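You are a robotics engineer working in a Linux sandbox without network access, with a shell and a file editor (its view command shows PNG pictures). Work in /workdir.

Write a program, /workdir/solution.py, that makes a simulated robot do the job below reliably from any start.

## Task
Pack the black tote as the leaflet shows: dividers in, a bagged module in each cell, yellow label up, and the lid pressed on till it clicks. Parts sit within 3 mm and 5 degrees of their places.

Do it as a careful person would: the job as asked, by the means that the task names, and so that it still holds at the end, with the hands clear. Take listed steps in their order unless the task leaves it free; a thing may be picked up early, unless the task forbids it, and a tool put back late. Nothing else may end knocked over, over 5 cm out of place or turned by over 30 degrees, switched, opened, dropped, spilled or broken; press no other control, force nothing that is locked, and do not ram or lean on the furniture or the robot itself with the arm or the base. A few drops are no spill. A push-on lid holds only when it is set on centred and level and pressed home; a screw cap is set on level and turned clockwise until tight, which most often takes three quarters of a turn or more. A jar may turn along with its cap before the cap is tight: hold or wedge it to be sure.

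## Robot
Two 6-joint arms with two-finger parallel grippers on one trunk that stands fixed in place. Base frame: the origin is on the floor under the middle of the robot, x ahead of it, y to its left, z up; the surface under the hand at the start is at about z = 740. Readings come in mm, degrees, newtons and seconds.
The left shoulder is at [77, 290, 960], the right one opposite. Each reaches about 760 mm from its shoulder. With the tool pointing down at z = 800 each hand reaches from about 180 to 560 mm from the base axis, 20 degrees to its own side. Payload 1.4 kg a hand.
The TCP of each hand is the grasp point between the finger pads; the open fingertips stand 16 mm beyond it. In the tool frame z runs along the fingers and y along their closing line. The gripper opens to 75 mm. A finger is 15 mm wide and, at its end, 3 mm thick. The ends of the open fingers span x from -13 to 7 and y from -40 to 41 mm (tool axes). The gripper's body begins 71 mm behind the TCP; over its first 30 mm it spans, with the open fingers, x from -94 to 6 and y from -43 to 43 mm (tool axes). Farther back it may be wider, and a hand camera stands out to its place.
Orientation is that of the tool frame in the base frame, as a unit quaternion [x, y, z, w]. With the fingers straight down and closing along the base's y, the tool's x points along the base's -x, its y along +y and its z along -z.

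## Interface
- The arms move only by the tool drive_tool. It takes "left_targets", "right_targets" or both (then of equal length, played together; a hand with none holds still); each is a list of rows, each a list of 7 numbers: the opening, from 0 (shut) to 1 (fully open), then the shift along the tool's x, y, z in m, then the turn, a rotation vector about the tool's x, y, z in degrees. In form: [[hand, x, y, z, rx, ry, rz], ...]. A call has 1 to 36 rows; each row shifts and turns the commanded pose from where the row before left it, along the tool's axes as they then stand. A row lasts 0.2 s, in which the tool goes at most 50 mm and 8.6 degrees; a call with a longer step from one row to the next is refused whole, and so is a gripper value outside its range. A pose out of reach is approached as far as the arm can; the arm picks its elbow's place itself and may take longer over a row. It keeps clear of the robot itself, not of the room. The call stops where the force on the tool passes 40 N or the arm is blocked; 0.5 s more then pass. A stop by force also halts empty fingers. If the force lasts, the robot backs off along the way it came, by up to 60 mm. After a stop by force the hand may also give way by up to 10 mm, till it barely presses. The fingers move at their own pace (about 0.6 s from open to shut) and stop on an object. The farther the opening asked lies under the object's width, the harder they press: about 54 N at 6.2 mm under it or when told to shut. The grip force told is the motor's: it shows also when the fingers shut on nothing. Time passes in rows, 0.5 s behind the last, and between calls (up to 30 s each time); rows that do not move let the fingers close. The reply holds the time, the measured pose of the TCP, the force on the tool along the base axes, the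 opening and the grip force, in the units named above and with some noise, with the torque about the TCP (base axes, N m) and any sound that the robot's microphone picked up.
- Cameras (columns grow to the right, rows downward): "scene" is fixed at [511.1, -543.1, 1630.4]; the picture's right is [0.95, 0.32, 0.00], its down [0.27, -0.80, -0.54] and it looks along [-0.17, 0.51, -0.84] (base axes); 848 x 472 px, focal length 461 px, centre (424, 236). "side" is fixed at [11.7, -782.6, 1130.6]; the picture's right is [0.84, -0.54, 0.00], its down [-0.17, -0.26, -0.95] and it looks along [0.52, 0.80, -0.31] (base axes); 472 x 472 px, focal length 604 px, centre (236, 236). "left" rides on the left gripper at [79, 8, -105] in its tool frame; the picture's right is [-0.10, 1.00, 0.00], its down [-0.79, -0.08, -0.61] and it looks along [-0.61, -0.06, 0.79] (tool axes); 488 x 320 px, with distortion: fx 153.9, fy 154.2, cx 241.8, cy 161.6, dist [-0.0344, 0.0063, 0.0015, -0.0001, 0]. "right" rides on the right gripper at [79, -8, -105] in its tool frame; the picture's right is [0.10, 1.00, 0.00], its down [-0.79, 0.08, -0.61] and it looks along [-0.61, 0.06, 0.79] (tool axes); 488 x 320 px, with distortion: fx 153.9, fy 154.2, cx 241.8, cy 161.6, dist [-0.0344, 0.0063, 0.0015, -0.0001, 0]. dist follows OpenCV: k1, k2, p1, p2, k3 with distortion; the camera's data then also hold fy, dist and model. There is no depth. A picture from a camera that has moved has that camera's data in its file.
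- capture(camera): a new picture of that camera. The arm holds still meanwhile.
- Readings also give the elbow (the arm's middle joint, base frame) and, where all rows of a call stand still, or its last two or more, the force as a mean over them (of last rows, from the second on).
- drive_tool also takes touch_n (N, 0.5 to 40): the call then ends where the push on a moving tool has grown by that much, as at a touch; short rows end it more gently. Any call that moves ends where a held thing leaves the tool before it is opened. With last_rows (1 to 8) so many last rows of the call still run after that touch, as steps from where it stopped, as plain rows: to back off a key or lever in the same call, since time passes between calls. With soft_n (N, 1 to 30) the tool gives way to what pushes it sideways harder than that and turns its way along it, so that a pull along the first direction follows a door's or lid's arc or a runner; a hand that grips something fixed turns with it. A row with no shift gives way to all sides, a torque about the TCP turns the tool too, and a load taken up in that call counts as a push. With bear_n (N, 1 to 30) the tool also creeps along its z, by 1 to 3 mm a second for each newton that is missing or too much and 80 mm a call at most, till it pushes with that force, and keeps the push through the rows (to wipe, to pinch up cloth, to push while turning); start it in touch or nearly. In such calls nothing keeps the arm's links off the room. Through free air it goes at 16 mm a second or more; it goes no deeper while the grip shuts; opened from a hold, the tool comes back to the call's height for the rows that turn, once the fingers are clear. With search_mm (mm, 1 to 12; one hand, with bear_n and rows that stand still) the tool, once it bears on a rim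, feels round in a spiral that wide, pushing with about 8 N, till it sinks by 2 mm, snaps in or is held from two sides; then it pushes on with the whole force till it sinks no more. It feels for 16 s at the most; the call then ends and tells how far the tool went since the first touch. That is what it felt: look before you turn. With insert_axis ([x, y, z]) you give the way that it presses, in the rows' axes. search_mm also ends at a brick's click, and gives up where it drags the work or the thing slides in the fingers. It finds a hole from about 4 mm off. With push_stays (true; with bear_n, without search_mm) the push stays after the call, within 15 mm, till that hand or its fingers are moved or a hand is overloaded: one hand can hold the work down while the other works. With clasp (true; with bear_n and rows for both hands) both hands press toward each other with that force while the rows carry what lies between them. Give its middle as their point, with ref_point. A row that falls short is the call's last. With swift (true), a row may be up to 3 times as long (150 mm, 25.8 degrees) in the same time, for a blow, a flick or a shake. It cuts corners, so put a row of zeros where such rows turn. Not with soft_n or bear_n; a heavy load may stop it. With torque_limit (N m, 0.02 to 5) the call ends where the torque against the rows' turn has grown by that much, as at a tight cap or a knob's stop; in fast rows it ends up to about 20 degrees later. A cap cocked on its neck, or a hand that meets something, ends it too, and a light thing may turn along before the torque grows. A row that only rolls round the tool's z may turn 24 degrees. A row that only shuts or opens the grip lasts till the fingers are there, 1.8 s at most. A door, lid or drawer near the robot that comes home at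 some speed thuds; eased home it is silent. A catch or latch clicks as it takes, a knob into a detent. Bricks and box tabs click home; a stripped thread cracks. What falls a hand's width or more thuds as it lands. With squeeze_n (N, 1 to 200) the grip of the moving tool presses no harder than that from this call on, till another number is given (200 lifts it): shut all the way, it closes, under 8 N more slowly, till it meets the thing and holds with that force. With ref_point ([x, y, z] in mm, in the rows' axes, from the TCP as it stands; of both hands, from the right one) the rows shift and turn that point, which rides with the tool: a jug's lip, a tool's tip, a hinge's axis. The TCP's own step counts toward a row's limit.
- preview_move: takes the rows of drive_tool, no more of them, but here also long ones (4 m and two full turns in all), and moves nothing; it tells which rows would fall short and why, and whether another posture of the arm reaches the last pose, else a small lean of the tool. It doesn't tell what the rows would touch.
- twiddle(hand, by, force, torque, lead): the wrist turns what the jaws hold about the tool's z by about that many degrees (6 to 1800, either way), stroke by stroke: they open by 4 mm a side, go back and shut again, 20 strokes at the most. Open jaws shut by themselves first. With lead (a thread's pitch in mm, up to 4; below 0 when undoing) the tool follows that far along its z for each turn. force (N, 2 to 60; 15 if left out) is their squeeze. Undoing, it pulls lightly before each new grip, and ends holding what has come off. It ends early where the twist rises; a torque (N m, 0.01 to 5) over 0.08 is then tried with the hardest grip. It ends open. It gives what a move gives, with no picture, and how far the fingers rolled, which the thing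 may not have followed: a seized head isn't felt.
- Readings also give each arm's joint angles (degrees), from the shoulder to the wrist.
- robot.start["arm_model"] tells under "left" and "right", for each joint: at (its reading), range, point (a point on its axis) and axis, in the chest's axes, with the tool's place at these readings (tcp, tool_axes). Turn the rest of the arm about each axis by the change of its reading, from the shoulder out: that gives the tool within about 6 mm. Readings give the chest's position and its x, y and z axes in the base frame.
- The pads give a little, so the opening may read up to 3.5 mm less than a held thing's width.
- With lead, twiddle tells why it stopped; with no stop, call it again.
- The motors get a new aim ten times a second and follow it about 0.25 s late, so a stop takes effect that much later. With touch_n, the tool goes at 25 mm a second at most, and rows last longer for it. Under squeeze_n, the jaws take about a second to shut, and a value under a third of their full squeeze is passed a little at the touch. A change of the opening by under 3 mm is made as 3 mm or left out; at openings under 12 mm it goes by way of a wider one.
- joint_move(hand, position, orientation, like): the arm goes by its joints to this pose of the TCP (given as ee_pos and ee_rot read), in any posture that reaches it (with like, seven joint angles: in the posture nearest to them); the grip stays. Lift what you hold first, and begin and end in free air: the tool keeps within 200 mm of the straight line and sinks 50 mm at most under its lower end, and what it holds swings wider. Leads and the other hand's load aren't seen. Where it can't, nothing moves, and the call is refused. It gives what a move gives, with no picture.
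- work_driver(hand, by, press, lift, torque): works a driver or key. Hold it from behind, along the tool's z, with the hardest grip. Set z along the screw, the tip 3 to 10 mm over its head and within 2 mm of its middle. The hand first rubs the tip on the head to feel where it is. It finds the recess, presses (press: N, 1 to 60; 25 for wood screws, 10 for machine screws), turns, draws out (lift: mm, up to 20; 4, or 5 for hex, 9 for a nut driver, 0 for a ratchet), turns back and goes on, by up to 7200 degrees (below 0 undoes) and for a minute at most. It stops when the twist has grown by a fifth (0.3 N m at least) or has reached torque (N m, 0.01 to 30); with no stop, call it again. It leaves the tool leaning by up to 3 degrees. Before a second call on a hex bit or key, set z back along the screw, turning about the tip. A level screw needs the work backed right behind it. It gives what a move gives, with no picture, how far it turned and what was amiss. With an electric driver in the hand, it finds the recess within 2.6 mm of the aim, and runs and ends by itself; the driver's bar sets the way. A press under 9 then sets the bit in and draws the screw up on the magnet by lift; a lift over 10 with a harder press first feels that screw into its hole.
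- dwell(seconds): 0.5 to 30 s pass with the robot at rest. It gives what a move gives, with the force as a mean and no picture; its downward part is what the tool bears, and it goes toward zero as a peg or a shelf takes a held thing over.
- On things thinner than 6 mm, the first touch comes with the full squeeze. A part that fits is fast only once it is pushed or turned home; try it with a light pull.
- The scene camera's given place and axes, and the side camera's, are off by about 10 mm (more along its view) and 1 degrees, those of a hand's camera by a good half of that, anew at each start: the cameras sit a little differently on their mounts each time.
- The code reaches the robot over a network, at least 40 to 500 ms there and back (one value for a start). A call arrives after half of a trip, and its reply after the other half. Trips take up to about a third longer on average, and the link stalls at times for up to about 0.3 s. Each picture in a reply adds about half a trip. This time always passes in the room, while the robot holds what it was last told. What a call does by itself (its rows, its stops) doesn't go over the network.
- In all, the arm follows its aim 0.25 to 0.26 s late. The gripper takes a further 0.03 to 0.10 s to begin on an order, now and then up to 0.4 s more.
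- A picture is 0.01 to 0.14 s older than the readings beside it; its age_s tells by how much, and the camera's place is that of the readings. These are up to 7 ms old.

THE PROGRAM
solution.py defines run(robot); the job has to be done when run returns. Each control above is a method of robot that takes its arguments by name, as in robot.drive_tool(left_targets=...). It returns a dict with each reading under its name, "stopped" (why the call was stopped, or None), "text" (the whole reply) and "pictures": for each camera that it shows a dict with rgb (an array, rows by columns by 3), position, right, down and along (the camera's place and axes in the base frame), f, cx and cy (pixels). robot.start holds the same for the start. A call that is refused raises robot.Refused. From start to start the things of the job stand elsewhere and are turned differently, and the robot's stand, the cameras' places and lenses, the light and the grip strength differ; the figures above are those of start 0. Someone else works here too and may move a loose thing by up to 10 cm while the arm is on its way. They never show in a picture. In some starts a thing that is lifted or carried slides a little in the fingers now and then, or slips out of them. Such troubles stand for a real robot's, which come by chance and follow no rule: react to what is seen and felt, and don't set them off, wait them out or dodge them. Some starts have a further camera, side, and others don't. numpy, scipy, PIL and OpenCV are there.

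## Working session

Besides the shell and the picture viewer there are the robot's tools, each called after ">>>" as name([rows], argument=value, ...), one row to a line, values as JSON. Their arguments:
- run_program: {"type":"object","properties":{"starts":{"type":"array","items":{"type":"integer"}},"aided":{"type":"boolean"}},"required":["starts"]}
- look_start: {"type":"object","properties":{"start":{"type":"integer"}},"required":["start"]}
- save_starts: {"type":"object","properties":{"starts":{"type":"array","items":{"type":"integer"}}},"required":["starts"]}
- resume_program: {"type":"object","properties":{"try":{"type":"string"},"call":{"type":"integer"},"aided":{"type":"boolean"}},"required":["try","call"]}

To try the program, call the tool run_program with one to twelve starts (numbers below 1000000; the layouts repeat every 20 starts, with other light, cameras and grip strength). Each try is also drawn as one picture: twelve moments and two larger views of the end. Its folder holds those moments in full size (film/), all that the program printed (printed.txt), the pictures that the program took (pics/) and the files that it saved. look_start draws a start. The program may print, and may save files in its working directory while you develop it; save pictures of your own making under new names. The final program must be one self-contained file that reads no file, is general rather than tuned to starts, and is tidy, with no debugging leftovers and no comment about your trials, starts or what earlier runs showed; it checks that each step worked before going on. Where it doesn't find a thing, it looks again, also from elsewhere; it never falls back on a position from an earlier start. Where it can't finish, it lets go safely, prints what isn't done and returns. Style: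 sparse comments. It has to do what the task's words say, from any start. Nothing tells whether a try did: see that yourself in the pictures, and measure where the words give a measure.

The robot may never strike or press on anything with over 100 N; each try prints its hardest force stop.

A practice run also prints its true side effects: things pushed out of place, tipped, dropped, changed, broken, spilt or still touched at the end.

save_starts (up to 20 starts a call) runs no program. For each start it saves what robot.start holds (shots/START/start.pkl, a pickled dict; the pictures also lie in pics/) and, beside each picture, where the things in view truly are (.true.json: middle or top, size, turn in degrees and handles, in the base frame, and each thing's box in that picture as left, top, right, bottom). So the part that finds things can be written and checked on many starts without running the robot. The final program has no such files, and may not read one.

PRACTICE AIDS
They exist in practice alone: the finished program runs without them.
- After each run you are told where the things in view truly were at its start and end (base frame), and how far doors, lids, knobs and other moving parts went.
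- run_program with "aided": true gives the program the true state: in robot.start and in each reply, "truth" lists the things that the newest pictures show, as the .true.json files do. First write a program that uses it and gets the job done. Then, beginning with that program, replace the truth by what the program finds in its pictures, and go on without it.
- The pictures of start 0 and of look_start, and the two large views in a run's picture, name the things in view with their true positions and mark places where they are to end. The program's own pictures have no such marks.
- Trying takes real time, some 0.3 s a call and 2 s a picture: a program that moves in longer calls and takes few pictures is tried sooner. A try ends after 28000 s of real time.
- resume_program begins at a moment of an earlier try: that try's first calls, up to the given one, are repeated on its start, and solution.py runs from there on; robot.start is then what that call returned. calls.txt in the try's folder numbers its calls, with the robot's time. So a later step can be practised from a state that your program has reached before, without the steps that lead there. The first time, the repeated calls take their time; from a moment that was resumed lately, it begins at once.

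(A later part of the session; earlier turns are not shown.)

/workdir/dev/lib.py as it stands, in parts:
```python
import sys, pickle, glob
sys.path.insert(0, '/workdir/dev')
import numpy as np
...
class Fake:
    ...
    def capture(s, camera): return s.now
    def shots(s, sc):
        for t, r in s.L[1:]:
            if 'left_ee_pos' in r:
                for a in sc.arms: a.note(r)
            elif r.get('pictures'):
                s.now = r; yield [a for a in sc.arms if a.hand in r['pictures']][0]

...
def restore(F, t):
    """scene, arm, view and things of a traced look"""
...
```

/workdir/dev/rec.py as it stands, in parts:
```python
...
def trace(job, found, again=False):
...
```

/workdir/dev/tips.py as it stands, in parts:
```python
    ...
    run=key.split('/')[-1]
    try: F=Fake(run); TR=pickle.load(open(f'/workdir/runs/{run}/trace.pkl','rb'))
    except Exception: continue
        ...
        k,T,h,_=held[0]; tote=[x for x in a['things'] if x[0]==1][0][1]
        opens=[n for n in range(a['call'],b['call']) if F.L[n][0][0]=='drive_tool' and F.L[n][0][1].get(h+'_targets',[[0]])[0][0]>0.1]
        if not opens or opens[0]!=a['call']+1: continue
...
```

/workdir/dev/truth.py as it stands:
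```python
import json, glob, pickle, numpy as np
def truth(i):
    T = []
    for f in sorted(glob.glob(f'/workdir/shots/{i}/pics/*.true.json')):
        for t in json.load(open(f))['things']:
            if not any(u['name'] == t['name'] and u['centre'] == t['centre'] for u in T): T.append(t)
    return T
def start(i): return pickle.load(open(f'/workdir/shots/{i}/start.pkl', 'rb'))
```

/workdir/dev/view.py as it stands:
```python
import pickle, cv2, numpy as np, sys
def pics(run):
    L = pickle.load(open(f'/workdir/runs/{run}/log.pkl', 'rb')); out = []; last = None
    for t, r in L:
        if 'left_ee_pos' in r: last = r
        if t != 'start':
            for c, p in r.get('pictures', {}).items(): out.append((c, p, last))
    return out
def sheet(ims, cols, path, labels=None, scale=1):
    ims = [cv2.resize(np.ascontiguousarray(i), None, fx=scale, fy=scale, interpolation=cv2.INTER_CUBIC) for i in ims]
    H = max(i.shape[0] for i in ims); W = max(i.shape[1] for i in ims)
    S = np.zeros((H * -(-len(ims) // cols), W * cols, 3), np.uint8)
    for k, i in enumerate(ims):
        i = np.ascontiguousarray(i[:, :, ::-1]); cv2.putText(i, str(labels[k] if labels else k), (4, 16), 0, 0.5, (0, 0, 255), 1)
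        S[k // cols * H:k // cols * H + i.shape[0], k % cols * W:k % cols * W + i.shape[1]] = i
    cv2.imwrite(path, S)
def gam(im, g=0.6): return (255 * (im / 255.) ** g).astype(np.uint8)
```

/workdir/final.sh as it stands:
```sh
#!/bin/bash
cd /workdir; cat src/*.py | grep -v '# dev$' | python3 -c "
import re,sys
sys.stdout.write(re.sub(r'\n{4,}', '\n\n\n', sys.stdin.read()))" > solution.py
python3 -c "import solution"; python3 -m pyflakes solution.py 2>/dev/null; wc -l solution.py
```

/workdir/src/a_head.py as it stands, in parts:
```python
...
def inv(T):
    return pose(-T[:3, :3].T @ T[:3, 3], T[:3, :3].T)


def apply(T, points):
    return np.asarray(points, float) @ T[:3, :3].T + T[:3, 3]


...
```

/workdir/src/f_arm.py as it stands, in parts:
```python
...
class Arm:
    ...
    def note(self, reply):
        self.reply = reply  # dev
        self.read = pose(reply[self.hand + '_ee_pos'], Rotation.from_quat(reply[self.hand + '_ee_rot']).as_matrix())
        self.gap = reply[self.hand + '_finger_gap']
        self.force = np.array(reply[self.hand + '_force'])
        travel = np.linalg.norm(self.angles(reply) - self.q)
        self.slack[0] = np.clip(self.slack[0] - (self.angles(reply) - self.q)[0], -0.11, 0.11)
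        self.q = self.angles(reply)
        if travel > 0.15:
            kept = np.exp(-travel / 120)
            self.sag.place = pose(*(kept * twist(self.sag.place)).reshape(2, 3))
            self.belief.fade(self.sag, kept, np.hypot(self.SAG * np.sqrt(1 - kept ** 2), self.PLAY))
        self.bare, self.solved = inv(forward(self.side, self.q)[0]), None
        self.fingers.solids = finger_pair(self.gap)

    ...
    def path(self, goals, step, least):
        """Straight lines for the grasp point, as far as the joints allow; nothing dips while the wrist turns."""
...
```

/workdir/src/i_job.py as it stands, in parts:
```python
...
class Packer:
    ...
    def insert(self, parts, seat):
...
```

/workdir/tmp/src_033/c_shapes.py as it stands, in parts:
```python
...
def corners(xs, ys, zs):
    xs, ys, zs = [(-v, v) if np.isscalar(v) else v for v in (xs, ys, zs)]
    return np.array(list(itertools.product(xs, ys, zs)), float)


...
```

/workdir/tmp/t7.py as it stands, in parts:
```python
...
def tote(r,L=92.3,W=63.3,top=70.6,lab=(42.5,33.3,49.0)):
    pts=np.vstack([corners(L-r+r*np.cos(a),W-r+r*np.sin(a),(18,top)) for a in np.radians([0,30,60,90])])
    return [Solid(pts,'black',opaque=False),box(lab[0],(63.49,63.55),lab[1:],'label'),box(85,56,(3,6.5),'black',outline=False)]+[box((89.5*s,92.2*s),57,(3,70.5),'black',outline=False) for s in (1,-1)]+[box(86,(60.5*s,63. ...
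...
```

```bash
cd /workdir && cat dev/tips.py; cat > dev/opens.py <<'EOF'
"""For each module release: hand pitch, tips over rim or card (model), shift of the hand's reading on opening, estimated landing"""
import sys; sys.path.insert(0,'/workdir/dev')
from lib import *
for key in sys.argv[1:]:
    run=key.split('/')[-1]; F=Fake(run); TR=pickle.load(open(f'/workdir/runs/{run}/trace.pkl','rb'))
    for i,(a,b) in enumerate(zip(TR,TR[1:])):
        held=[x for x in a['things'] if x[2] and x[0]>8]
        if not held or any(x[2] for x in b['things']): continue
        k,T,hand,_=held[0]
        opens=[n for n in range(a['call'],b['call']) if F.L[n][0][0]=='drive_tool' and F.L[n][0][1].get(hand+'_targets',[[0]])[0][0]>0.1]
        if not opens or abs(F.L[opens[0]][0][1][hand+'_targets'][0][0]-24/75)>1e-6: continue
        sc,arm,v=restore(F,a); arm=[x for x in sc.arms if x.hand==hand][0]
        n=opens[0]; before=[r for c,r in F.L[:n] if 'left_ee_pos' in r][-1]; after=F.L[n][1]
        arm.note(before); tote=[x for x in a['things'] if x[0]==1][0][1]
        H=arm.T; lat=(H[0,3]-tote[0,3]); outer=abs(lat)>31
        tip=apply(H,np.vstack([s.points for s in arm.fingers.solids]))[:,2].min()
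        wide=apply(H,corners((-13,7),12,(16,)))[:,2].min()
        d=np.subtract(after[hand+'_ee_pos'],before[hand+'_ee_pos'])*[np.sign(lat),1,1]
        pitch=np.degrees(np.arcsin(H[2,0])); lean=np.degrees(np.arcsin(H[2,1]))
        ref=811 if outer else 799
        print(run[4:],i,hand[0],'outer' if outer else 'inner','%.0f'%lat,'pitch %.0f lean %.1f tip %.1f wide %.1f'%(pitch,lean,tip-ref,wide-ref),'shift',d.round(1),'gap',after[hand+'_finger_gap'])
EOF
python3 dev/opens.py runs/032_* runs/033_* runs/034_* runs/036_* | sort -k4,4 -k11,11n
```

```text
"""tips.py runs: at each module's release: tips over the rim, and how the hand and the tote moved (outward +)"""
import sys; sys.path.insert(0,'/workdir/dev')
from lib import *
rows=[]
for key in sys.argv[1:]:
    run=key.split('/')[-1]
    try: F=Fake(run); TR=pickle.load(open(f'/workdir/runs/{run}/trace.pkl','rb'))
    except Exception: continue
    for i,(a,b) in enumerate(zip(TR,TR[1:])):
        held=[x for x in a['things'] if x[2] and x[0]>8]
        if not held or any(x[2] for x in b['things']): continue
        k,T,h,_=held[0]; tote=[x for x in a['things'] if x[0]==1][0][1]
        opens=[n for n in range(a['call'],b['call']) if F.L[n][0][0]=='drive_tool' and F.L[n][0][1].get(h+'_targets',[[0]])[0][0]>0.1]
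        if not opens or opens[0]!=a['call']+1: continue
        n=opens[0]; r0,r1=F.L[n-3][1],F.L[n][1]
        if 'truth' not in r1 or h+'_ee_pos' not in r0: continue
        sc,arm,v=restore(F,a); arm=[x for x in sc.arms if x.hand==h][0]
        d=apply(T,[0,0,29])-tote[:3,3]; s=np.sign(d[0])
        if abs(d[0])<30 or abs(d[0])>52: continue
        P=np.vstack([apply(arm.T,x.points) for x in finger_pair(24)]); P=P[(P[:,0]-T[0,3])*s>5]
        g=lambda r,nm:min([x for x in r['truth'] if nm in x['name']],key=lambda x:np.linalg.norm((x['centre']-T[:3,3])[:2]))
        try: t0,t1,m0,m1=[g(r,nm) for nm in('black tote','module') for r in (r0,r1)]
        except ValueError: continue
        dh=np.subtract(r1[h+'_ee_pos'],r0[h+'_ee_pos'])
        rows.append((P[:,2].min()-RIM,f"{run}:{i} {h[0]} out {abs(d[0]):.1f} len {abs(d[1]):.1f} h {T[2,3]-FLOOR:.0f} pitch {np.degrees(np.arccos(-arm.T[2,2])):.0f} | hand {dh[0]*s:+.1f} {dh[2]:+.1f} tote {(t1['centre'][0]-t0['centre'][0])*s:+.0f} module {(m1['centre'][0]-m0['centre'][0])*s:+.0f} tilt {m0['tilt']} before {(m0['centre'][0]-t0['centre'][0])*s:.0f} end {(m1['centre'][0]-t1['centre'][0])*s:.0f}"))
for z,t in sorted(rows): print('%.1f'%z,t)
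start52 86 r inner -16 pitch -28 lean 0.2 tip 4.9 wide 4.8 shift [-0.7  0.3 -0.2] gap 24.1
start52 112 l inner 16 pitch -10 lean -0.2 tip 5.2 wide 5.2 shift [-0.9  0.6  0.2] gap 24.1
start53 47 r inner -16 pitch -35 lean -0.3 tip 5.5 wide 5.3 shift [ 0.3 -0.2  1.1] gap 24.0
start66 71 r inner 16 pitch -50 lean 0.2 tip 5.6 wide 5.4 shift [0.  0.2 0.9] gap 24.1
start63 55 r inner -15 pitch -10 lean -0.1 tip 5.7 wide 5.6 shift [0.3 0.1 0.4] gap 24.0
start77 131 r inner 15 pitch -58 lean -0.3 tip 5.7 wide 5.5 shift [1.5 0.6 4.8] gap 24.3
start53 60 r inner 15 pitch -28 lean 0.2 tip 5.9 wide 5.8 shift [ 0.3  0.5 -1.6] gap 24.1
start69 139 r inner 17 pitch -51 lean -0.1 tip 5.9 wide 5.7 shift [-0.7  1.   0.1] gap 24.1
start69 153 r inner -15 pitch 20 lean 0.1 tip 5.9 wide 2.7 shift [0.1 0.2 0.1] gap 24.1
start74 86 r inner -16 pitch -20 lean 0.0 tip 6.0 wide 5.9 shift [-0.1 -0.3  0.6] gap 24.1
start44 74 r inner -16 pitch -20 lean 0.2 tip 6.1 wide 6.0 shift [-0.2  0.2  0.3] gap 24.2
start55 59 r inner -15 pitch -28 lean 0.5 tip 6.1 wide 6.0 shift [ 0.2 -0.1  0.1] gap 24.2
start74 146 r inner -16 pitch -10 lean -0.0 tip 6.1 wide 6.1 shift [-0.4  0.  -0.1] gap 24.1
start43 80 r inner -16 pitch -10 lean 0.2 tip 6.3 wide 6.2 shift [-0.6 -0.1  0.9] gap 24.2
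start50 111 l inner 15 pitch 10 lean -0.1 tip 6.3 wide 4.6 shift [ 0.3 -0.3  1.1] gap 24.1
start53 101 r inner -15 pitch -35 lean 0.1 tip 6.3 wide 6.2 shift [-0.2 -0.1  0.1] gap 24.1
start53 117 r inner 15 pitch -28 lean 0.1 tip 6.3 wide 6.2 shift [1.  0.4 3.3] gap 24.0
start66 83 r inner -16 pitch -44 lean 0.2 tip 6.3 wide 6.1 shift [-0.2  0.5  0.5] gap 24.1
start97 161 r inner -16 pitch -43 lean -0.5 tip 6.3 wide 6.1 shift [ 0.2  0.1 -0.2] gap 24.0
start53 73 r inner 15 pitch -43 lean 0.3 tip 6.4 wide 6.2 shift [0.7 0.3 0.4] gap 24.0
start66 135 r inner -15 pitch -35 lean 0.2 tip 6.4 wide 6.3 shift [-0.1 -0.4 -0.2] gap 24.1
start88 69 r inner 15 pitch -50 lean 0.1 tip 6.4 wide 6.2 shift [0.  0.5 0.1] gap 23.9
start43 126 r inner 15 pitch -10 lean 0.3 tip 6.6 wide 6.5 shift [ 0.2 -0.4 -0.2] gap 24.2
start43 106 l inner 16 pitch -28 lean -0.2 tip 6.7 wide 6.6 shift [-1.1  0.  -0.8] gap 24.2
start52 130 l inner 16 pitch -10 lean -0.3 tip 6.7 wide 6.7 shift [-0.7  0.5 -1.1] gap 24.1
start58 51 r inner -15 pitch -20 lean 0.1 tip 6.8 wide 6.7 shift [-0.1 -0.2 -0.1] gap 24.1
start74 72 r inner 15 pitch -35 lean -0.1 tip 6.8 wide 6.6 shift [0.6 0.3 1.6] gap 23.9
start44 99 r inner 15 pitch -10 lean -0.1 tip 6.9 wide 6.8 shift [ 0.1 -0.2 -0.2] gap 24.2
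start58 67 r inner 15 pitch -11 lean 0.1 tip 7.0 wide 7.0 shift [-0.6 -0.3 -0.1] gap 24.1
start88 137 r inner -15 pitch -28 lean -0.0 tip 7.1 wide 6.9 shift [-0.1 -0.3 -0.7] gap 24.4
start50 87 r inner -16 pitch -28 lean 0.4 tip 7.2 wide 7.1 shift [-1.1  1.2  3. ] gap 24.1
start63 85 r inner 16 pitch -10 lean -0.1 tip 7.2 wide 7.2 shift [-0.1 -0.1 -0.2] gap 24.2
start69 95 r inner -16 pitch -51 lean 0.1 tip 7.2 wide 7.0 shift [-0.   0.4 -2.6] gap 24.1
start61 80 r inner 15 pitch -10 lean -0.2 tip 7.4 wide 7.3 shift [ 0.4  0.  -0.2] gap 24.2
start56 47 l inner -15 pitch -19 lean -0.5 tip 7.5 wide 7.4 shift [-0.   0.1 -0.1] gap 24.3
start58 81 r inner 16 pitch -28 lean 0.1 tip 7.5 wide 7.4 shift [ 0.7  0.4 -1.6] gap 24.1
start61 96 r inner 15 pitch 10 lean -0.1 tip 7.5 wide 5.7 shift [1.  0.3 0.3] gap 24.2
start74 132 r inner 16 pitch -0 lean 0.1 tip 7.5 wide 7.5 shift [ 0.8 -0.8  2.9] gap 24.1
start55 75 r inner 15 pitch -20 lean 0.3 tip 7.6 wide 7.5 shift [-0.1  0.  -0.4] gap 24.1
start55 91 r inner 16 pitch -35 lean -0.1 tip 7.6 wide 7.4 shift [ 0.1  0.3 -0.8] gap 24.2
start88 81 r inner -15 pitch -43 lean 0.9 tip 7.6 wide 7.4 shift [-0.3  0.1  0.2] gap 24.2
start44 119 r inner 16 pitch -28 lean -0.0 tip 7.7 wide 7.6 shift [ 0.2 -0.1 -0.2] gap 23.9
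start50 141 r inner 16 pitch -34 lean -0.3 tip 7.7 wide 7.5 shift [1.  1.3 5.4] gap 24.1
start56 61 r inner 15 pitch -20 lean -0.2 tip 7.7 wide 7.6 shift [ 0.2 -0.1  0. ] gap 24.0
start66 123 r inner 16 pitch -44 lean -0.1 tip 7.9 wide 7.7 shift [ 0.2  0.2 -0.7] gap 24.1
start63 72 r inner 16 pitch -10 lean -0.1 tip 8.3 wide 8.3 shift [-0.1  0.5  0.3] gap 24.0
start56 74 l inner 15 pitch -20 lean 0.0 tip 8.4 wide 8.3 shift [-0.2 -0.1 -0.2] gap 24.0
start61 69 r inner 16 pitch -10 lean 0.0 tip 8.5 wide 8.4 shift [-0.6 -0.6 -0.5] gap 24.2
start53 131 l inner 16 pitch -28 lean -0.1 tip 8.6 wide 8.4 shift [ 0.5  0.2 -0.5] gap 24.0
start61 61 r inner -14 pitch -10 lean 0.1 tip 8.6 wide 8.5 shift [ 0.8 -0.3 -2. ] gap 24.2
start77 145 r inner -15 pitch -43 lean 1.7 tip 9.0 wide 8.8 shift [ 0.3 -0.1  0.4] gap 23.9
start61 82 r inner 15 pitch -0 lean -0.3 tip 9.1 wide 9.1 shift [-0.1 -0.5 -1. ] gap 24.2
start88 125 r inner 15 pitch 19 lean -0.1 tip 9.2 wide 6.0 shift [1.7 0.6 0.7] gap 24.2
start61 54 r inner -15 pitch 0 lean 0.1 tip 9.4 wide 9.4 shift [-0.5 -0.1  0. ] gap 24.2
start77 73 r inner 16 pitch -57 lean -0.1 tip 12.9 wide 12.7 shift [-0.4  0.4  0. ] gap 23.9
start69 81 r inner 16 pitch 40 lean -0.0 tip 13.4 wide 13.4 shift [-0.2  0.3  0.1] gap 24.1
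start77 87 r inner -16 pitch -50 lean -0.1 tip 16.2 wide 16.0 shift [-0.4 -0.1  1.2] gap 23.9
start97 107 r inner -15 pitch -50 lean -0.3 tip 16.5 wide 16.3 shift [-0.4  0.1  0.1] gap 24.0
start97 149 r inner 15 pitch 40 lean -0.1 tip 16.8 wide 16.4 shift [0.5 0.3 0.3] gap 24.2
start97 95 r inner 15 pitch -58 lean -0.1 tip 18.5 wide 18.3 shift [0.7 0.  0.7] gap 24.0
start97 135 r outer 40 pitch -57 lean -6.5 tip -4.7 wide -4.9 shift [ 0.2 -0.4  0.1] gap 24.0
start77 115 r outer 40 pitch -57 lean -6.6 tip -2.5 wide -2.6 shift [-0.6 -0.5 -0.5] gap 23.9
start88 111 r outer 46 pitch 40 lean -0.2 tip 0.1 wide 0.7 shift [1.7 0.4 4.8] gap 24.2
start66 109 r outer 46 pitch 40 lean -0.1 tip 1.6 wide 1.7 shift [0.2 0.4 1.1] gap 24.3
start77 99 r outer -46 pitch 11 lean -0.3 tip 4.6 wide 2.8 shift [ 0.2  0.1 -2.3] gap 24.3
start66 147 r outer -46 pitch -20 lean 0.3 tip 4.7 wide 4.6 shift [-0.4 -0.2  1. ] gap 24.1
start88 55 l outer 47 pitch -50 lean -0.3 tip 4.8 wide 4.6 shift [-0.1 -0.2 -1.3] gap 24.1
start69 111 r outer -47 pitch -44 lean 0.1 tip 4.9 wide 4.7 shift [-0.   0.5  0.4] gap 24.1
start74 100 r outer -47 pitch -10 lean 0.2 tip 5.1 wide 5.1 shift [ 0.2 -0.1  0.3] gap 24.1
start97 123 r outer -47 pitch 20 lean -0.1 tip 5.3 wide 1.9 shift [-0.4 -0.1  1. ] gap 24.2
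start97 173 r outer -47 pitch -58 lean 0.9 tip 5.4 wide 5.2 shift [ 0.3 -0.2 -0.7] gap 24.0
start69 125 r outer 47 pitch -66 lean 0.0 tip 5.6 wide 5.3 shift [-0.3 -0.1 -0.1] gap 24.1
start74 158 r outer -46 pitch -10 lean 0.2 tip 5.6 wide 5.6 shift [ 0.8 -0.8 -1.8] gap 24.1
start88 95 r outer -46 pitch -35 lean 0.2 tip 5.6 wide 5.4 shift [-0.1 -0.3 -0.3] gap 23.9
start77 59 r outer 39 pitch -57 lean -6.6 tip 6.2 wide 6.0 shift [ 0.6  0.1 -0.1] gap 23.9
start88 151 r outer -46 pitch -10 lean 0.1 tip 6.2 wide 6.2 shift [ 0.8 -0.3  0.5] gap 24.2
start77 159 r outer -46 pitch -57 lean -0.3 tip 6.3 wide 6.1 shift [-1.   0.4  1.3] gap 24.3
start66 57 l outer 46 pitch -66 lean 0.2 tip 6.4 wide 6.2 shift [0.3 0.3 1.5] gap 23.9
start74 60 r outer 47 pitch -51 lean -0.2 tip 7.3 wide 7.1 shift [-0.2  0.2  0.4] gap 24.1
start69 167 r outer -46 pitch 0 lean 0.1 tip 7.5 wide 7.5 shift [-0.1 -0.1  0.2] gap 24.1
start66 97 r outer -46 pitch -35 lean -0.1 tip 7.6 wide 7.4 shift [-0.3  0.4 -0.3] gap 23.9
start74 116 r outer 46 pitch 30 lean -0.1 tip 7.9 wide 3.0 shift [ 0.5  0.3 -0.4] gap 24.1
start69 59 l outer 46 pitch -43 lean -1.2 tip 8.0 wide 7.8 shift [-0.1  0.   1.7] gap 24.1
start97 79 r outer 39 pitch -57 lean -6.5 tip 11.1 wide 10.9 shift [-1.   0.3 -4.5] gap 24.0
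```

```bash
cd /workdir && cat > solution.py <<'EOF'
import numpy as np
def run(robot):
    def tell(tag, r):
        m = [(x['centre'], x['tilt']) for x in r.get('truth', []) if ('module' in x['name'] and x['centre'][1] > -200) or 'black' in x['name']]
        print(tag, [r['right_' + k] for k in ('ee_pos', 'force', 'finger_gap')], m)
    tell('start', robot.start)
    robot.capture(camera='right')
    for gap in 24, 20, 24, 28, 32, 36, 20:
        tell(gap, robot.drive_tool(right_targets=[[gap / 75, 0, 0, 0, 0, 0, 0]] * 2))
    robot.capture(camera='left')
EOF
```

```text
(no output)
```

>>> resume_program(try="039_start403", call=261, aided=true)

```text
start 403: the program ran to its end; ended at 462 s after 9 calls; force stops 0; side effects: none; picture: runs/042_start403/film.png
truly, at the start (base frame, mm): short divider middle [346.0, 248.0, 772.0], turned -88.0 degrees; long divider middle [385.0, 250.0, 772.0], turned -88.0 degrees; long divider middle [421.0, 251.0, 772.0], turned -88.0 degrees; long divider middle [457.0, 253.0, 772.0], turned -88.0 degrees; bagged module middle [258.0, -309.0, 774.0], turned -82.0 degrees; bagged module middle [311.0, -301.0, 774.0], turned -82.0 degrees; bagged module middle [365.0, -294.0, 774.0], turned -82.0 degrees; bagged module middle [418.0, -286.0, 774.0], turned -82.0 degrees; bagged module middle [273.0, -412.0, 774.0], turned -82.0 degrees; bagged module middle [326.0, -404.0, 774.0], turned -82.0 degrees; bagged module middle [380.0, -397.0, 774.0], turned -82.0 degrees; bagged module middle [433.0, -389.0, 774.0], turned -82.0 degrees; blue lid middle [247.0, -106.0, 758.0], turned -97.0 degrees; divider holder middle [402.0, 251.0, 751.0], turned -88.0 degrees; black tote middle [430.0, -70.0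, 777.0], turned -90.0 degrees; bag holder middle [346.0, -349.0, 747.0], turned -82.0 degrees
truly, at the end (base frame, mm): short divider middle [430.0, -70.0, 773.0], turned 0.0 degrees; long divider middle [398.0, -71.0, 773.0], turned -90.0 degrees; long divider middle [429.0, -71.0, 773.0], turned -90.0 degrees; long divider middle [460.0, -70.0, 773.0], turned -90.0 degrees; bagged module middle [258.0, -309.0, 774.0], turned -82.0 degrees; bagged module middle [311.0, -301.0, 774.0], turned -82.0 degrees; bagged module middle [365.0, -294.0, 774.0], turned -82.0 degrees; bagged module middle [474.0, -27.0, 776.0], turned -90.0 degrees; bagged module middle [273.0, -412.0, 774.0], turned -82.0 degrees; bagged module middle [326.0, -404.0, 774.0], turned -82.0 degrees; bagged module middle [380.0, -397.0, 774.0], turned -82.0 degrees; bagged module middle [433.0, -389.0, 774.0], turned -82.0 degrees; blue lid middle [247.0, -106.0, 758.0], turned -97.0 degrees; black tote middle [430.0, -70.0, 777.0], turned -90.0 degrees; divider holder middle [402.0, 251.0, 751.0], turned -88.0 degrees; tote leaflet middle [656.0, -162.0, 873.0], turned -93.0 degrees
start [[478.8, -19.6, 832.7], [0.2, 1.1, 0.0], 19.9] [([476.0, -25.0, 797.0], 1), ([430.0, -70.0, 777.0], 0)]
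24 [[476.9, -20.3, 832.9], [-0.8, 0.2, 0.7], 24.1] [([474.0, -27.0, 776.0], 0), ([430.0, -70.0, 777.0], 0)]
20 [[476.8, -20.3, 833.0], [-1.1, -1.2, -0.8], 19.9] [([474.0, -27.0, 776.0], 0), ([430.0, -70.0, 777.0], 0)]
24 [[477.4, -20.7, 834.2], [-2.2, -1.9, -0.7], 24.1] [([474.0, -27.0, 776.0], 0), ([430.0, -70.0, 777.0], 0)]
28 [[477.7, -20.2, 834.2], [0.0, 0.0, 0.0], 28.0] [([474.0, -27.0, 776.0], 0), ([430.0, -70.0, 777.0], 0)]
32 [[477.8, -20.2, 834.1], [0.5, -0.2, -0.1], 32.2] [([474.0, -27.0, 776.0], 0), ([430.0, -70.0, 777.0], 0)]
36 [[478.2, -19.9, 834.1], [-0.6, -0.2, 0.1], 36.0] [([474.0, -27.0, 776.0], 0), ([430.0, -70.0, 777.0], 0)]
20 [[477.4, -20.1, 833.0], [0.2, 0.1, 0.7], 19.2] [([474.0, -27.0, 776.0], 0), ([430.0, -70.0, 777.0], 0)]
```

```bash
cd /workdir && cp tmp/solution_037.py solution.py
```

```text
(no output)
```

```bash
cd /workdir && cat > solution.py <<'EOF'
import numpy as np
from scipy.spatial.transform import Rotation
def run(robot):
    def tell(tag, r):
        m = [(x['centre'], x['tilt']) for x in r.get('truth', []) if ('module' in x['name'] and x['centre'][1] > -200) or 'black' in x['name']]
        print(tag, [r['right_' + k] for k in ('ee_pos', 'force', 'finger_gap')], m)
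        return r
    r = tell('start', robot.start)
    robot.capture(camera='right')
    up = Rotation.from_quat(r['right_ee_rot']).inv().apply([0, 0, 0.002])
    while r['right_ee_pos'][2] < 835.2:
        r = tell('up', robot.drive_tool(right_targets=[[0, *map(float, up), 0, 0, 0], [0] * 7, [0] * 7]))
    robot.dwell(seconds=4)
    for gap in 24, 20, 24, 36, 20:
        tell(gap, robot.drive_tool(right_targets=[[gap / 75, 0, 0, 0, 0, 0, 0]] * 2))
    robot.capture(camera='left')
EOF
```

```text
(no output)
```

>>> resume_program(try="039_start403", call=261, aided=true)

```text
start 403: the program ran to its end; ended at 467 s after 9 calls; force stops 0; side effects: none; picture: runs/043_start403/film.png
truly, at the start (base frame, mm): short divider middle [346.0, 248.0, 772.0], turned -88.0 degrees; long divider middle [385.0, 250.0, 772.0], turned -88.0 degrees; long divider middle [421.0, 251.0, 772.0], turned -88.0 degrees; long divider middle [457.0, 253.0, 772.0], turned -88.0 degrees; bagged module middle [258.0, -309.0, 774.0], turned -82.0 degrees; bagged module middle [311.0, -301.0, 774.0], turned -82.0 degrees; bagged module middle [365.0, -294.0, 774.0], turned -82.0 degrees; bagged module middle [418.0, -286.0, 774.0], turned -82.0 degrees; bagged module middle [273.0, -412.0, 774.0], turned -82.0 degrees; bagged module middle [326.0, -404.0, 774.0], turned -82.0 degrees; bagged module middle [380.0, -397.0, 774.0], turned -82.0 degrees; bagged module middle [433.0, -389.0, 774.0], turned -82.0 degrees; blue lid middle [247.0, -106.0, 758.0], turned -97.0 degrees; divider holder middle [402.0, 251.0, 751.0], turned -88.0 degrees; black tote middle [430.0, -70.0, 777.0], turned -90.0 degrees; bag holder middle [346.0, -349.0, 747.0], turned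 -82.0 degrees
truly, at the end (base frame, mm): short divider middle [430.0, -70.0, 773.0], turned 0.0 degrees; long divider middle [398.0, -71.0, 773.0], turned -90.0 degrees; long divider middle [429.0, -71.0, 773.0], turned -90.0 degrees; long divider middle [460.0, -70.0, 773.0], turned -90.0 degrees; bagged module middle [258.0, -309.0, 774.0], turned -82.0 degrees; bagged module middle [311.0, -301.0, 774.0], turned -82.0 degrees; bagged module middle [365.0, -294.0, 774.0], turned -82.0 degrees; bagged module middle [474.0, -25.0, 776.0], turned -91.0 degrees; bagged module middle [273.0, -412.0, 774.0], turned -82.0 degrees; bagged module middle [326.0, -404.0, 774.0], turned -82.0 degrees; bagged module middle [380.0, -397.0, 774.0], turned -82.0 degrees; bagged module middle [433.0, -389.0, 774.0], turned -82.0 degrees; blue lid middle [247.0, -106.0, 758.0], turned -97.0 degrees; black tote middle [430.0, -70.0, 777.0], turned -90.0 degrees; divider holder middle [402.0, 251.0, 751.0], turned -88.0 degrees; tote leaflet middle [656.0, -162.0, 873.0], turned -93.0 degrees
start [[478.8, -19.6, 832.7], [0.2, 1.1, 0.0], 19.9] [([476.0, -25.0, 797.0], 1), ([430.0, -70.0, 777.0], 0)]
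up [[477.8, -20.1, 835.2], [-2.0, -0.5, 0.3], 19.9] [([475.0, -26.0, 799.0], 0), ([430.0, -70.0, 777.0], 0)]
24 [[478.4, -20.4, 835.2], [-1.9, -0.4, -0.6], 24.1] [([474.0, -25.0, 776.0], 0), ([430.0, -70.0, 777.0], 0)]
20 [[478.5, -19.9, 835.3], [-0.6, 0.2, 0.8], 19.9] [([474.0, -25.0, 776.0], 0), ([430.0, -70.0, 777.0], 0)]
24 [[478.6, -20.0, 835.2], [1.7, 0.4, 0.0], 24.1] [([474.0, -25.0, 776.0], 0), ([430.0, -70.0, 777.0], 0)]
36 [[478.4, -20.0, 835.4], [0.4, 0.4, 0.6], 36.0] [([474.0, -25.0, 776.0], 0), ([430.0, -70.0, 777.0], 0)]
20 [[478.4, -19.9, 835.3], [-0.1, 0.3, 0.2], 19.2] [([474.0, -25.0, 776.0], 0), ([430.0, -70.0, 777.0], 0)]
```

```bash
cd /workdir && cp tmp/solution_037.py solution.py
```

```text
(no output)
```

```bash
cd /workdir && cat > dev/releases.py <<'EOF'
"""Calls (the dwell before the last look) at which a clean try released its modules"""
import sys, glob, os, json, numpy as np
for run in sys.argv[1:]:
    calls=[l.split() for l in open(run+'/calls.txt')]
    caps=[int(c[0]) for c in calls if c[-1]=='capture']
    pics=sorted([f for f in glob.glob(run+'/pics/*.json') if not os.path.basename(f).startswith('000')], key=lambda s:int(os.path.basename(s).split('_')[0]))
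    groups=[]
    for c,p in zip(caps,pics):
        if groups and c==groups[-1][0]+1: groups[-1][2]=2; continue
        groups.append([c,np.array(json.load(open(p))['position']),1,os.path.basename(p)[:-5]])
    out=[]
    for a,b,c in zip(groups,groups[1:],groups[2:]):
        if a[2]==b[2]==2 and b[0]-a[0] in (6,7) and b[1][2]-a[1][2]>15 and c[2]==1: out.append((a[0]-1,a[3],a[1].round().tolist()))
    print(run); [print('  ',o) for o in out]
EOF
python3 dev/releases.py runs/039_start410 runs/038_start409 runs/037_start408 runs/037_start400 runs/039_start403 runs/039_start418 runs/037_start417
cat > dev/m_peek.py <<'EOF'
import numpy as np
def run(robot):
    hand = min(('left', 'right'), key=lambda h: abs(robot.start[h + '_finger_gap'] - 20))
    def tell(tag, r):
        tr = r.get('truth', [])
        t = [x['centre'] for x in tr if 'black' in x['name'] or 'short' in x['name']]
        m = min([x for x in tr if 'module' in x['name']], key=lambda x: np.hypot(*np.subtract(x['centre'], r[hand + '_ee_pos'])[:2]))
        print(tag, hand, [r[hand + '_' + k] for k in ('ee_pos', 'force', 'finger_gap')], m['centre'], m['yaw'], m['tilt'], m['foot_top_z'], t)
    robot.capture(camera='left'), robot.capture(camera='right')
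    tell('start', robot.dwell(seconds=4))
    print(robot.start[hand + '_ee_rot'], robot.start[hand + '_joint angles'])
    for gap in 24, 20, 24, 20:
        tell(gap, robot.drive_tool(**{hand + '_targets': [[gap / 75, 0, 0, 0, 0, 0, 0]] * 2}))
EOF
cp dev/m_peek.py solution.py
```

```text
runs/039_start410
   (280, '320_left', [543.0, 199.0, 855.0])
   (345, '389_right', [499.0, -44.0, 864.0])
   (392, '438_right', [468.0, -38.0, 878.0])
   (449, '498_right', [434.0, -29.0, 902.0])
   (494, '544_right', [530.0, -128.0, 888.0])
   (547, '599_right', [499.0, -123.0, 893.0])
   (609, '663_right', [466.0, -108.0, 910.0])
   (655, '711_right', [435.0, -108.0, 918.0])
runs/038_start409
   (306, '346_left', [591.0, 183.0, 856.0])
   (358, '401_right', [549.0, 48.0, 959.0])
   (419, '465_right', [539.0, -81.0, 821.0])
   (469, '517_right', [507.0, -68.0, 850.0])
   (521, '571_right', [601.0, -127.0, 792.0])
   (588, '640_right', [569.0, -168.0, 826.0])
   (639, '692_right', [509.0, 40.0, 942.0])
   (686, '740_right', [477.0, 65.0, 932.0])
runs/037_start408
   (283, '324_left', [582.0, 199.0, 844.0])
   (356, '402_right', [551.0, -72.0, 836.0])
   (417, '466_right', [516.0, -43.0, 847.0])
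   (465, '516_right', [484.0, -42.0, 874.0])
   (512, '565_right', [563.0, -28.0, 965.0])
   (563, '617_right', [534.0, 30.0, 952.0])
   (626, '682_right', [519.0, -126.0, 880.0])
   (676, '734_right', [486.0, -115.0, 922.0])
runs/037_start400
   (255, '292_right', [520.0, -94.0, 876.0])
   (306, '346_right', [488.0, -90.0, 879.0])
   (350, '393_right', [455.0, -82.0, 894.0])
   (392, '437_right', [422.0, -66.0, 920.0])
   (451, '498_right', [519.0, -174.0, 905.0])
   (499, '548_right', [486.0, -156.0, 913.0])
   (545, '596_right', [456.0, -160.0, 910.0])
   (587, '639_right', [423.0, -142.0, 936.0])
runs/039_start403
   (261, '300_right', [488.0, -131.0, 903.0])
   (318, '360_right', [457.0, -120.0, 912.0])
   (364, '408_right', [425.0, -118.0, 912.0])
   (405, '451_right', [394.0, -117.0, 922.0])
   (452, '500_right', [488.0, -205.0, 922.0])
   (500, '550_right', [456.0, -190.0, 927.0])
   (544, '596_right', [426.0, -189.0, 927.0])
   (587, '640_right', [367.0, -30.0, 933.0])
runs/039_start418
   (269, '306_left', [528.0, 149.0, 872.0])
   (319, '360_right', [496.0, -92.0, 879.0])
   (369, '412_right', [466.0, -87.0, 894.0])
   (422, '467_right', [434.0, -71.0, 924.0])
   (469, '516_right', [529.0, -180.0, 896.0])
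   (534, '584_right', [497.0, -162.0, 914.0])
   (585, '637_right', [466.0, -162.0, 910.0])
   (629, '682_right', [436.0, -163.0, 921.0])
runs/037_start417
   (333, '377_right', [632.0, -176.0, 827.0])
   (425, '473_right', [607.0, -177.0, 820.0])
   (486, '536_right', [574.0, -150.0, 839.0])
   (540, '592_right', [518.0, 14.0, 951.0])
   (586, '640_right', [633.0, -227.0, 813.0])
   (634, '689_right', [578.0, -128.0, 963.0])
   (697, '754_right', [578.0, -238.0, 846.0])
   (756, '814_right', [543.0, -240.0, 818.0])
```

>>> resume_program(try="039_start410", call=449, aided=true)

```text
start 410: the program ran to its end; ended at 816 s after 7 calls; force stops 0; side effects: none; picture: runs/044_start410/film.png
truly, at the start (base frame, mm): short divider middle [427.0, 304.0, 772.0], turned -54.0 degrees; long divider middle [458.0, 327.0, 772.0], turned -54.0 degrees; long divider middle [488.0, 348.0, 772.0], turned -54.0 degrees; long divider middle [517.0, 369.0, 772.0], turned -54.0 degrees; bagged module middle [350.0, -179.0, 774.0], turned -123.0 degrees; bagged module middle [396.0, -208.0, 774.0], turned -123.0 degrees; bagged module middle [441.0, -237.0, 774.0], turned -123.0 degrees; bagged module middle [486.0, -267.0, 774.0], turned -123.0 degrees; bagged module middle [294.0, -266.0, 774.0], turned -123.0 degrees; bagged module middle [339.0, -295.0, 774.0], turned -123.0 degrees; bagged module middle [385.0, -325.0, 774.0], turned -123.0 degrees; bagged module middle [430.0, -354.0, 774.0], turned -123.0 degrees; blue lid middle [290.0, 29.0, 758.0], turned -88.0 degrees; bag holder middle [390.0, -266.0, 747.0], turned -123.0 degrees; black tote middle [480.0, 30.0, 777.0], turned -90.0 degrees; divider holder middle [472.0, 337.0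, 751.0], turned -54.0 degrees
truly, at the end (base frame, mm): short divider middle [480.0, 30.0, 773.0], turned 0.0 degrees; long divider middle [510.0, 30.0, 773.0], turned -90.0 degrees; long divider middle [479.0, 31.0, 773.0], turned -90.0 degrees; long divider middle [448.0, 31.0, 773.0], turned -90.0 degrees; bagged module middle [526.0, 75.0, 776.0], turned -90.0 degrees; bagged module middle [495.0, 75.0, 776.0], turned -90.0 degrees; bagged module middle [465.0, 75.0, 776.0], turned -90.0 degrees; bagged module middle [431.0, 75.0, 776.0], turned -90.0 degrees; bagged module middle [294.0, -266.0, 774.0], turned -123.0 degrees; bagged module middle [339.0, -295.0, 774.0], turned -123.0 degrees; bagged module middle [385.0, -325.0, 774.0], turned -123.0 degrees; bagged module middle [430.0, -354.0, 774.0], turned -123.0 degrees; blue lid middle [290.0, 29.0, 758.0], turned -88.0 degrees; black tote middle [480.0, 30.0, 777.0], turned -90.0 degrees; divider holder middle [472.0, 337.0, 751.0], turned -54.0 degrees; tote leaflet middle [705.0, 110.0, 873.0], turned -90.0 degrees
start right [[428.9, 86.0, 838.7], [-0.4, -0.4, 0.0], 20.4] [432.0, 75.0, 798.0] -90.0 2 [768.0, 827.0] [[480.0, 30.0, 773.0], [480.0, 30.0, 777.0]]
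[-0.691, 0.692, 0.141, 0.154] [44.4, 55.8, 0.0, 54.7, 51.3, 73.8, -43.0]
24 right [[429.1, 87.4, 838.7], [1.2, 0.2, -0.9], 24.3] [431.0, 75.0, 776.0] -90.0 0 [747.0, 805.0] [[480.0, 30.0, 773.0], [480.0, 30.0, 777.0]]
20 right [[429.7, 87.9, 841.2], [-1.4, -1.7, -0.4], 20.4] [431.0, 75.0, 776.0] -90.0 0 [747.0, 805.0] [[480.0, 30.0, 773.0], [480.0, 30.0, 777.0]]
24 right [[430.1, 87.7, 841.3], [-0.5, -0.1, 0.0], 24.3] [431.0, 75.0, 776.0] -90.0 0 [747.0, 805.0] [[480.0, 30.0, 773.0], [480.0, 30.0, 777.0]]
20 right [[429.9, 87.8, 841.3], [1.0, -0.3, 0.7], 20.4] [431.0, 75.0, 776.0] -90.0 0 [747.0, 805.0] [[480.0, 30.0, 773.0], [480.0, 30.0, 777.0]]
```

>>> resume_program(try="038_start409", call=358, aided=true)

```text
start 409: the program ran to its end; ended at 626 s after 7 calls; force stops 0; side effects: none; picture: runs/045_start409/film.png
truly, at the start (base frame, mm): short divider middle [357.0, 298.0, 772.0], turned -109.0 degrees; long divider middle [394.0, 285.0, 772.0], turned -109.0 degrees; long divider middle [428.0, 273.0, 772.0], turned -109.0 degrees; long divider middle [462.0, 262.0, 772.0], turned -109.0 degrees; bagged module middle [444.0, -199.0, 774.0], turned -119.0 degrees; bagged module middle [491.0, -226.0, 774.0], turned -119.0 degrees; bagged module middle [538.0, -252.0, 774.0], turned -119.0 degrees; bagged module middle [586.0, -278.0, 774.0], turned -119.0 degrees; bagged module middle [393.0, -290.0, 774.0], turned -119.0 degrees; bagged module middle [440.0, -316.0, 774.0], turned -119.0 degrees; bagged module middle [487.0, -343.0, 774.0], turned -119.0 degrees; bagged module middle [535.0, -369.0, 774.0], turned -119.0 degrees; blue lid middle [356.0, 31.0, 758.0], turned -89.0 degrees; divider holder middle [410.0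, 280.0, 751.0], turned -109.0 degrees; black tote middle [530.0, 30.0, 777.0], turned -90.0 degrees; bag holder middle [489.0, -284.0, 747.0], turned -119.0 degrees
truly, at the end (base frame, mm): short divider middle [531.0, 30.0, 773.0], turned 180.0 degrees; long divider middle [501.0, 31.0, 773.0], turned -90.0 degrees; long divider middle [531.0, 30.0, 773.0], turned -90.0 degrees; long divider middle [562.0, 30.0, 773.0], turned 90.0 degrees; bagged module middle [578.0, 75.0, 776.0], turned -89.0 degrees; bagged module middle [491.0, -226.0, 774.0], turned -119.0 degrees; bagged module middle [538.0, -252.0, 774.0], turned -119.0 degrees; bagged module middle [585.0, -278.0, 774.0], turned -119.0 degrees; bagged module middle [548.0, 74.0, 776.0], turned -90.0 degrees; bagged module middle [440.0, -316.0, 774.0], turned -119.0 degrees; bagged module middle [487.0, -343.0, 774.0], turned -119.0 degrees; bagged module middle [535.0, -369.0, 774.0], turned -119.0 degrees; blue lid middle [356.0, 31.0, 758.0], turned -89.0 degrees; black tote middle [531.0, 30.0, 777.0], turned -90.0 degrees; divider holder middle [410.0, 280.0, 751.0], turned -109.0 degrees; tote leaflet middle [766.0, 145.0, 873.0], turned -87.0 degrees
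start right [[554.1, 53.2, 827.5], [-0.6, -0.6, 0.0], 20.4] [547.0, 74.0, 802.0] -90.0 1 [773.0, 831.0] [[531.0, 30.0, 773.0], [531.0, 30.0, 777.0]]
[0.651, 0.682, 0.224, -0.247] [23.1, 76.5, 0.0, 32.0, 56.7, 53.6, 115.4]
24 right [[555.5, 53.6, 827.2], [5.0, 0.8, -1.5], 24.5] [548.0, 74.0, 776.0] -90.0 0 [747.0, 805.0] [[531.0, 30.0, 773.0], [531.0, 30.0, 777.0]]
20 right [[555.1, 53.9, 826.9], [-0.1, 0.3, 0.2], 20.4] [548.0, 74.0, 776.0] -90.0 0 [747.0, 805.0] [[531.0, 30.0, 773.0], [531.0, 30.0, 777.0]]
24 right [[555.3, 53.9, 826.9], [-0.5, 0.7, 0.1], 24.5] [548.0, 74.0, 776.0] -90.0 0 [747.0, 805.0] [[531.0, 30.0, 773.0], [531.0, 30.0, 777.0]]
20 right [[555.6, 54.0, 827.0], [-0.5, -0.1, 0.4], 20.4] [548.0, 74.0, 776.0] -90.0 0 [747.0, 805.0] [[531.0, 30.0, 773.0], [531.0, 30.0, 777.0]]
```

>>> resume_program(try="037_start408", call=356, aided=true)

```text
start 408: the program ran to its end; ended at 699 s after 7 calls; force stops 0; side effects: none; picture: runs/046_start408/film.png
truly, at the start (base frame, mm): short divider middle [405.0, 349.0, 772.0], turned -130.0 degrees; long divider middle [435.0, 324.0, 772.0], turned -130.0 degrees; long divider middle [463.0, 301.0, 772.0], turned -130.0 degrees; long divider middle [491.0, 278.0, 772.0], turned -130.0 degrees; bagged module middle [418.0, -207.0, 774.0], turned -80.0 degrees; bagged module middle [471.0, -198.0, 774.0], turned -80.0 degrees; bagged module middle [525.0, -189.0, 774.0], turned -80.0 degrees; bagged module middle [578.0, -180.0, 774.0], turned -80.0 degrees; bagged module middle [436.0, -310.0, 774.0], turned -80.0 degrees; bagged module middle [489.0, -301.0, 774.0], turned -80.0 degrees; bagged module middle [542.0, -291.0, 774.0], turned -80.0 degrees; bagged module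 middle [596.0, -282.0, 774.0], turned -80.0 degrees; blue lid middle [344.0, 38.0, 758.0], turned -89.0 degrees; divider holder middle [448.0, 313.0, 751.0], turned -130.0 degrees; black tote middle [530.0, 30.0, 777.0], turned -90.0 degrees; bag holder middle [507.0, -245.0, 747.0], turned -80.0 degrees
truly, at the end (base frame, mm): short divider middle [531.0, 29.0, 773.0], turned -180.0 degrees; long divider middle [500.0, 28.0, 773.0], turned -90.0 degrees; long divider middle [531.0, 29.0, 773.0], turned -90.0 degrees; long divider middle [562.0, 29.0, 773.0], turned 90.0 degrees; bagged module middle [578.0, 74.0, 776.0], turned -90.0 degrees; bagged module middle [471.0, -198.0, 774.0], turned -80.0 degrees; bagged module middle [546.0, 72.0, 776.0], turned -90.0 degrees; bagged module middle [578.0, -180.0, 774.0], turned -80.0 degrees; bagged module middle [436.0, -310.0, 774.0], turned -80.0 degrees; bagged module middle [489.0, -301.0, 774.0], turned -80.0 degrees; bagged module middle [542.0, -291.0, 774.0], turned -80.0 degrees; bagged module middle [596.0, -282.0, 774.0], turned -80.0 degrees; blue lid middle [344.0, 38.0, 758.0], turned -89.0 degrees; black tote middle [531.0, 29.0, 777.0], turned -90.0 degrees; divider holder middle [448.0, 313.0, 751.0], turned -130.0 degrees; tote leaflet middle [738.0, 13.0, 873.0], turned -90.0 degrees
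start right [[545.3, 58.6, 830.7], [-0.6, -1.4, -0.2], 20.1] [547.0, 73.0, 792.0] -89.0 1 [762.0, 822.0] [[531.0, 29.0, 773.0], [531.0, 29.0, 777.0]]
[0.643, -0.636, -0.29, -0.313] [28.3, 64.2, 0.0, 49.0, 35.4, 48.1, -50.0]
24 right [[544.9, 59.3, 831.7], [-1.1, 0.4, 0.0], 23.9] [546.0, 72.0, 776.0] -90.0 0 [747.0, 805.0] [[531.0, 29.0, 773.0], [531.0, 29.0, 777.0]]
20 right [[545.3, 59.6, 832.5], [-1.8, -0.1, 0.7], 20.1] [546.0, 72.0, 776.0] -90.0 0 [747.0, 805.0] [[531.0, 29.0, 773.0], [531.0, 29.0, 777.0]]
24 right [[545.8, 59.4, 832.7], [0.5, 0.8, 0.0], 23.9] [546.0, 72.0, 776.0] -90.0 0 [747.0, 805.0] [[531.0, 29.0, 773.0], [531.0, 29.0, 777.0]]
20 right [[545.7, 60.0, 832.7], [0.7, 0.6, 0.2], 20.1] [546.0, 72.0, 776.0] -90.0 0 [747.0, 805.0] [[531.0, 29.0, 773.0], [531.0, 29.0, 777.0]]
```

>>> resume_program(try="037_start400", call=392, aided=true)

```text
start 400: the program ran to its end; ended at 687 s after 7 calls; force stops 0; side effects: none; picture: runs/047_start400/film.png
truly, at the start (base frame, mm): short divider middle [426.0, 283.0, 772.0], turned -126.0 degrees; long divider middle [458.0, 261.0, 772.0], turned -126.0 degrees; long divider middle [487.0, 240.0, 772.0], turned -126.0 degrees; long divider middle [516.0, 219.0, 772.0], turned -126.0 degrees; bagged module middle [334.0, -283.0, 774.0], turned -73.0 degrees; bagged module middle [386.0, -267.0, 774.0], turned -73.0 degrees; bagged module middle [437.0, -252.0, 774.0], turned -73.0 degrees; bagged module middle [489.0, -236.0, 774.0], turned -73.0 degrees; bagged module middle [365.0, -383.0, 774.0], turned -73.0 degrees; bagged module middle [416.0, -367.0, 774.0], turned -73.0 degrees; bagged module middle [468.0, -351.0, 774.0], turned -73.0 degrees; bagged module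 middle [519.0, -335.0, 774.0], turned -73.0 degrees; blue lid middle [301.0, -58.0, 758.0], turned -95.0 degrees; scrap tray middle [395.0, 650.0, 754.0], turned -93.0 degrees; bag holder middle [427.0, -309.0, 747.0], turned -73.0 degrees; black tote middle [480.0, -20.0, 777.0], turned -90.0 degrees
truly, at the end (base frame, mm): short divider middle [480.0, -20.0, 773.0], turned 180.0 degrees; long divider middle [449.0, -20.0, 773.0], turned 90.0 degrees; long divider middle [511.0, -20.0, 773.0], turned -90.0 degrees; long divider middle [480.0, -20.0, 773.0], turned 90.0 degrees; bagged module middle [433.0, 26.0, 776.0], turned -90.0 degrees; bagged module middle [465.0, 25.0, 776.0], turned -91.0 degrees; bagged module middle [496.0, 25.0, 776.0], turned -91.0 degrees; bagged module middle [527.0, 25.0, 776.0], turned -90.0 degrees; bagged module middle [364.0, -383.0, 774.0], turned -73.0 degrees; bagged module middle [416.0, -367.0, 774.0], turned -73.0 degrees; bagged module middle [468.0, -351.0, 774.0], turned -73.0 degrees; bagged module middle [519.0, -335.0, 774.0], turned -73.0 degrees; blue lid middle [301.0, -58.0, 758.0], turned -95.0 degrees; black tote middle [480.0, -20.0, 777.0], turned -90.0 degrees; divider holder middle [471.0, 251.0, 751.0], turned -126.0 degrees; tote leaflet middle [738.0, -110.0, 873.0], turned -95.0 degrees
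start right [[424.4, 34.6, 836.1], [0.8, 0.2, -0.2], 20.1] [433.0, 26.0, 800.0] -91.0 1 [770.0, 829.0] [[480.0, -20.0, 773.0], [480.0, -20.0, 777.0]]
[-0.669, 0.734, 0.073, 0.089] [43.1, 54.1, 0.0, 57.4, 58.2, 81.8, -40.9]
24 right [[424.4, 34.6, 836.0], [-0.1, -0.3, -0.5], 24.1] [433.0, 26.0, 776.0] -90.0 0 [747.0, 805.0] [[480.0, -20.0, 773.0], [480.0, -20.0, 777.0]]
20 right [[424.3, 34.6, 836.0], [-0.1, 0.3, 0.3], 20.1] [433.0, 26.0, 776.0] -90.0 0 [747.0, 805.0] [[480.0, -20.0, 773.0], [480.0, -20.0, 777.0]]
24 right [[424.3, 34.6, 836.0], [0.0, 0.3, 0.7], 24.1] [433.0, 26.0, 776.0] -90.0 0 [747.0, 805.0] [[480.0, -20.0, 773.0], [480.0, -20.0, 777.0]]
20 right [[424.2, 34.6, 836.0], [0.5, -0.4, 0.6], 20.1] [433.0, 26.0, 776.0] -90.0 0 [747.0, 805.0] [[480.0, -20.0, 773.0], [480.0, -20.0, 777.0]]
```

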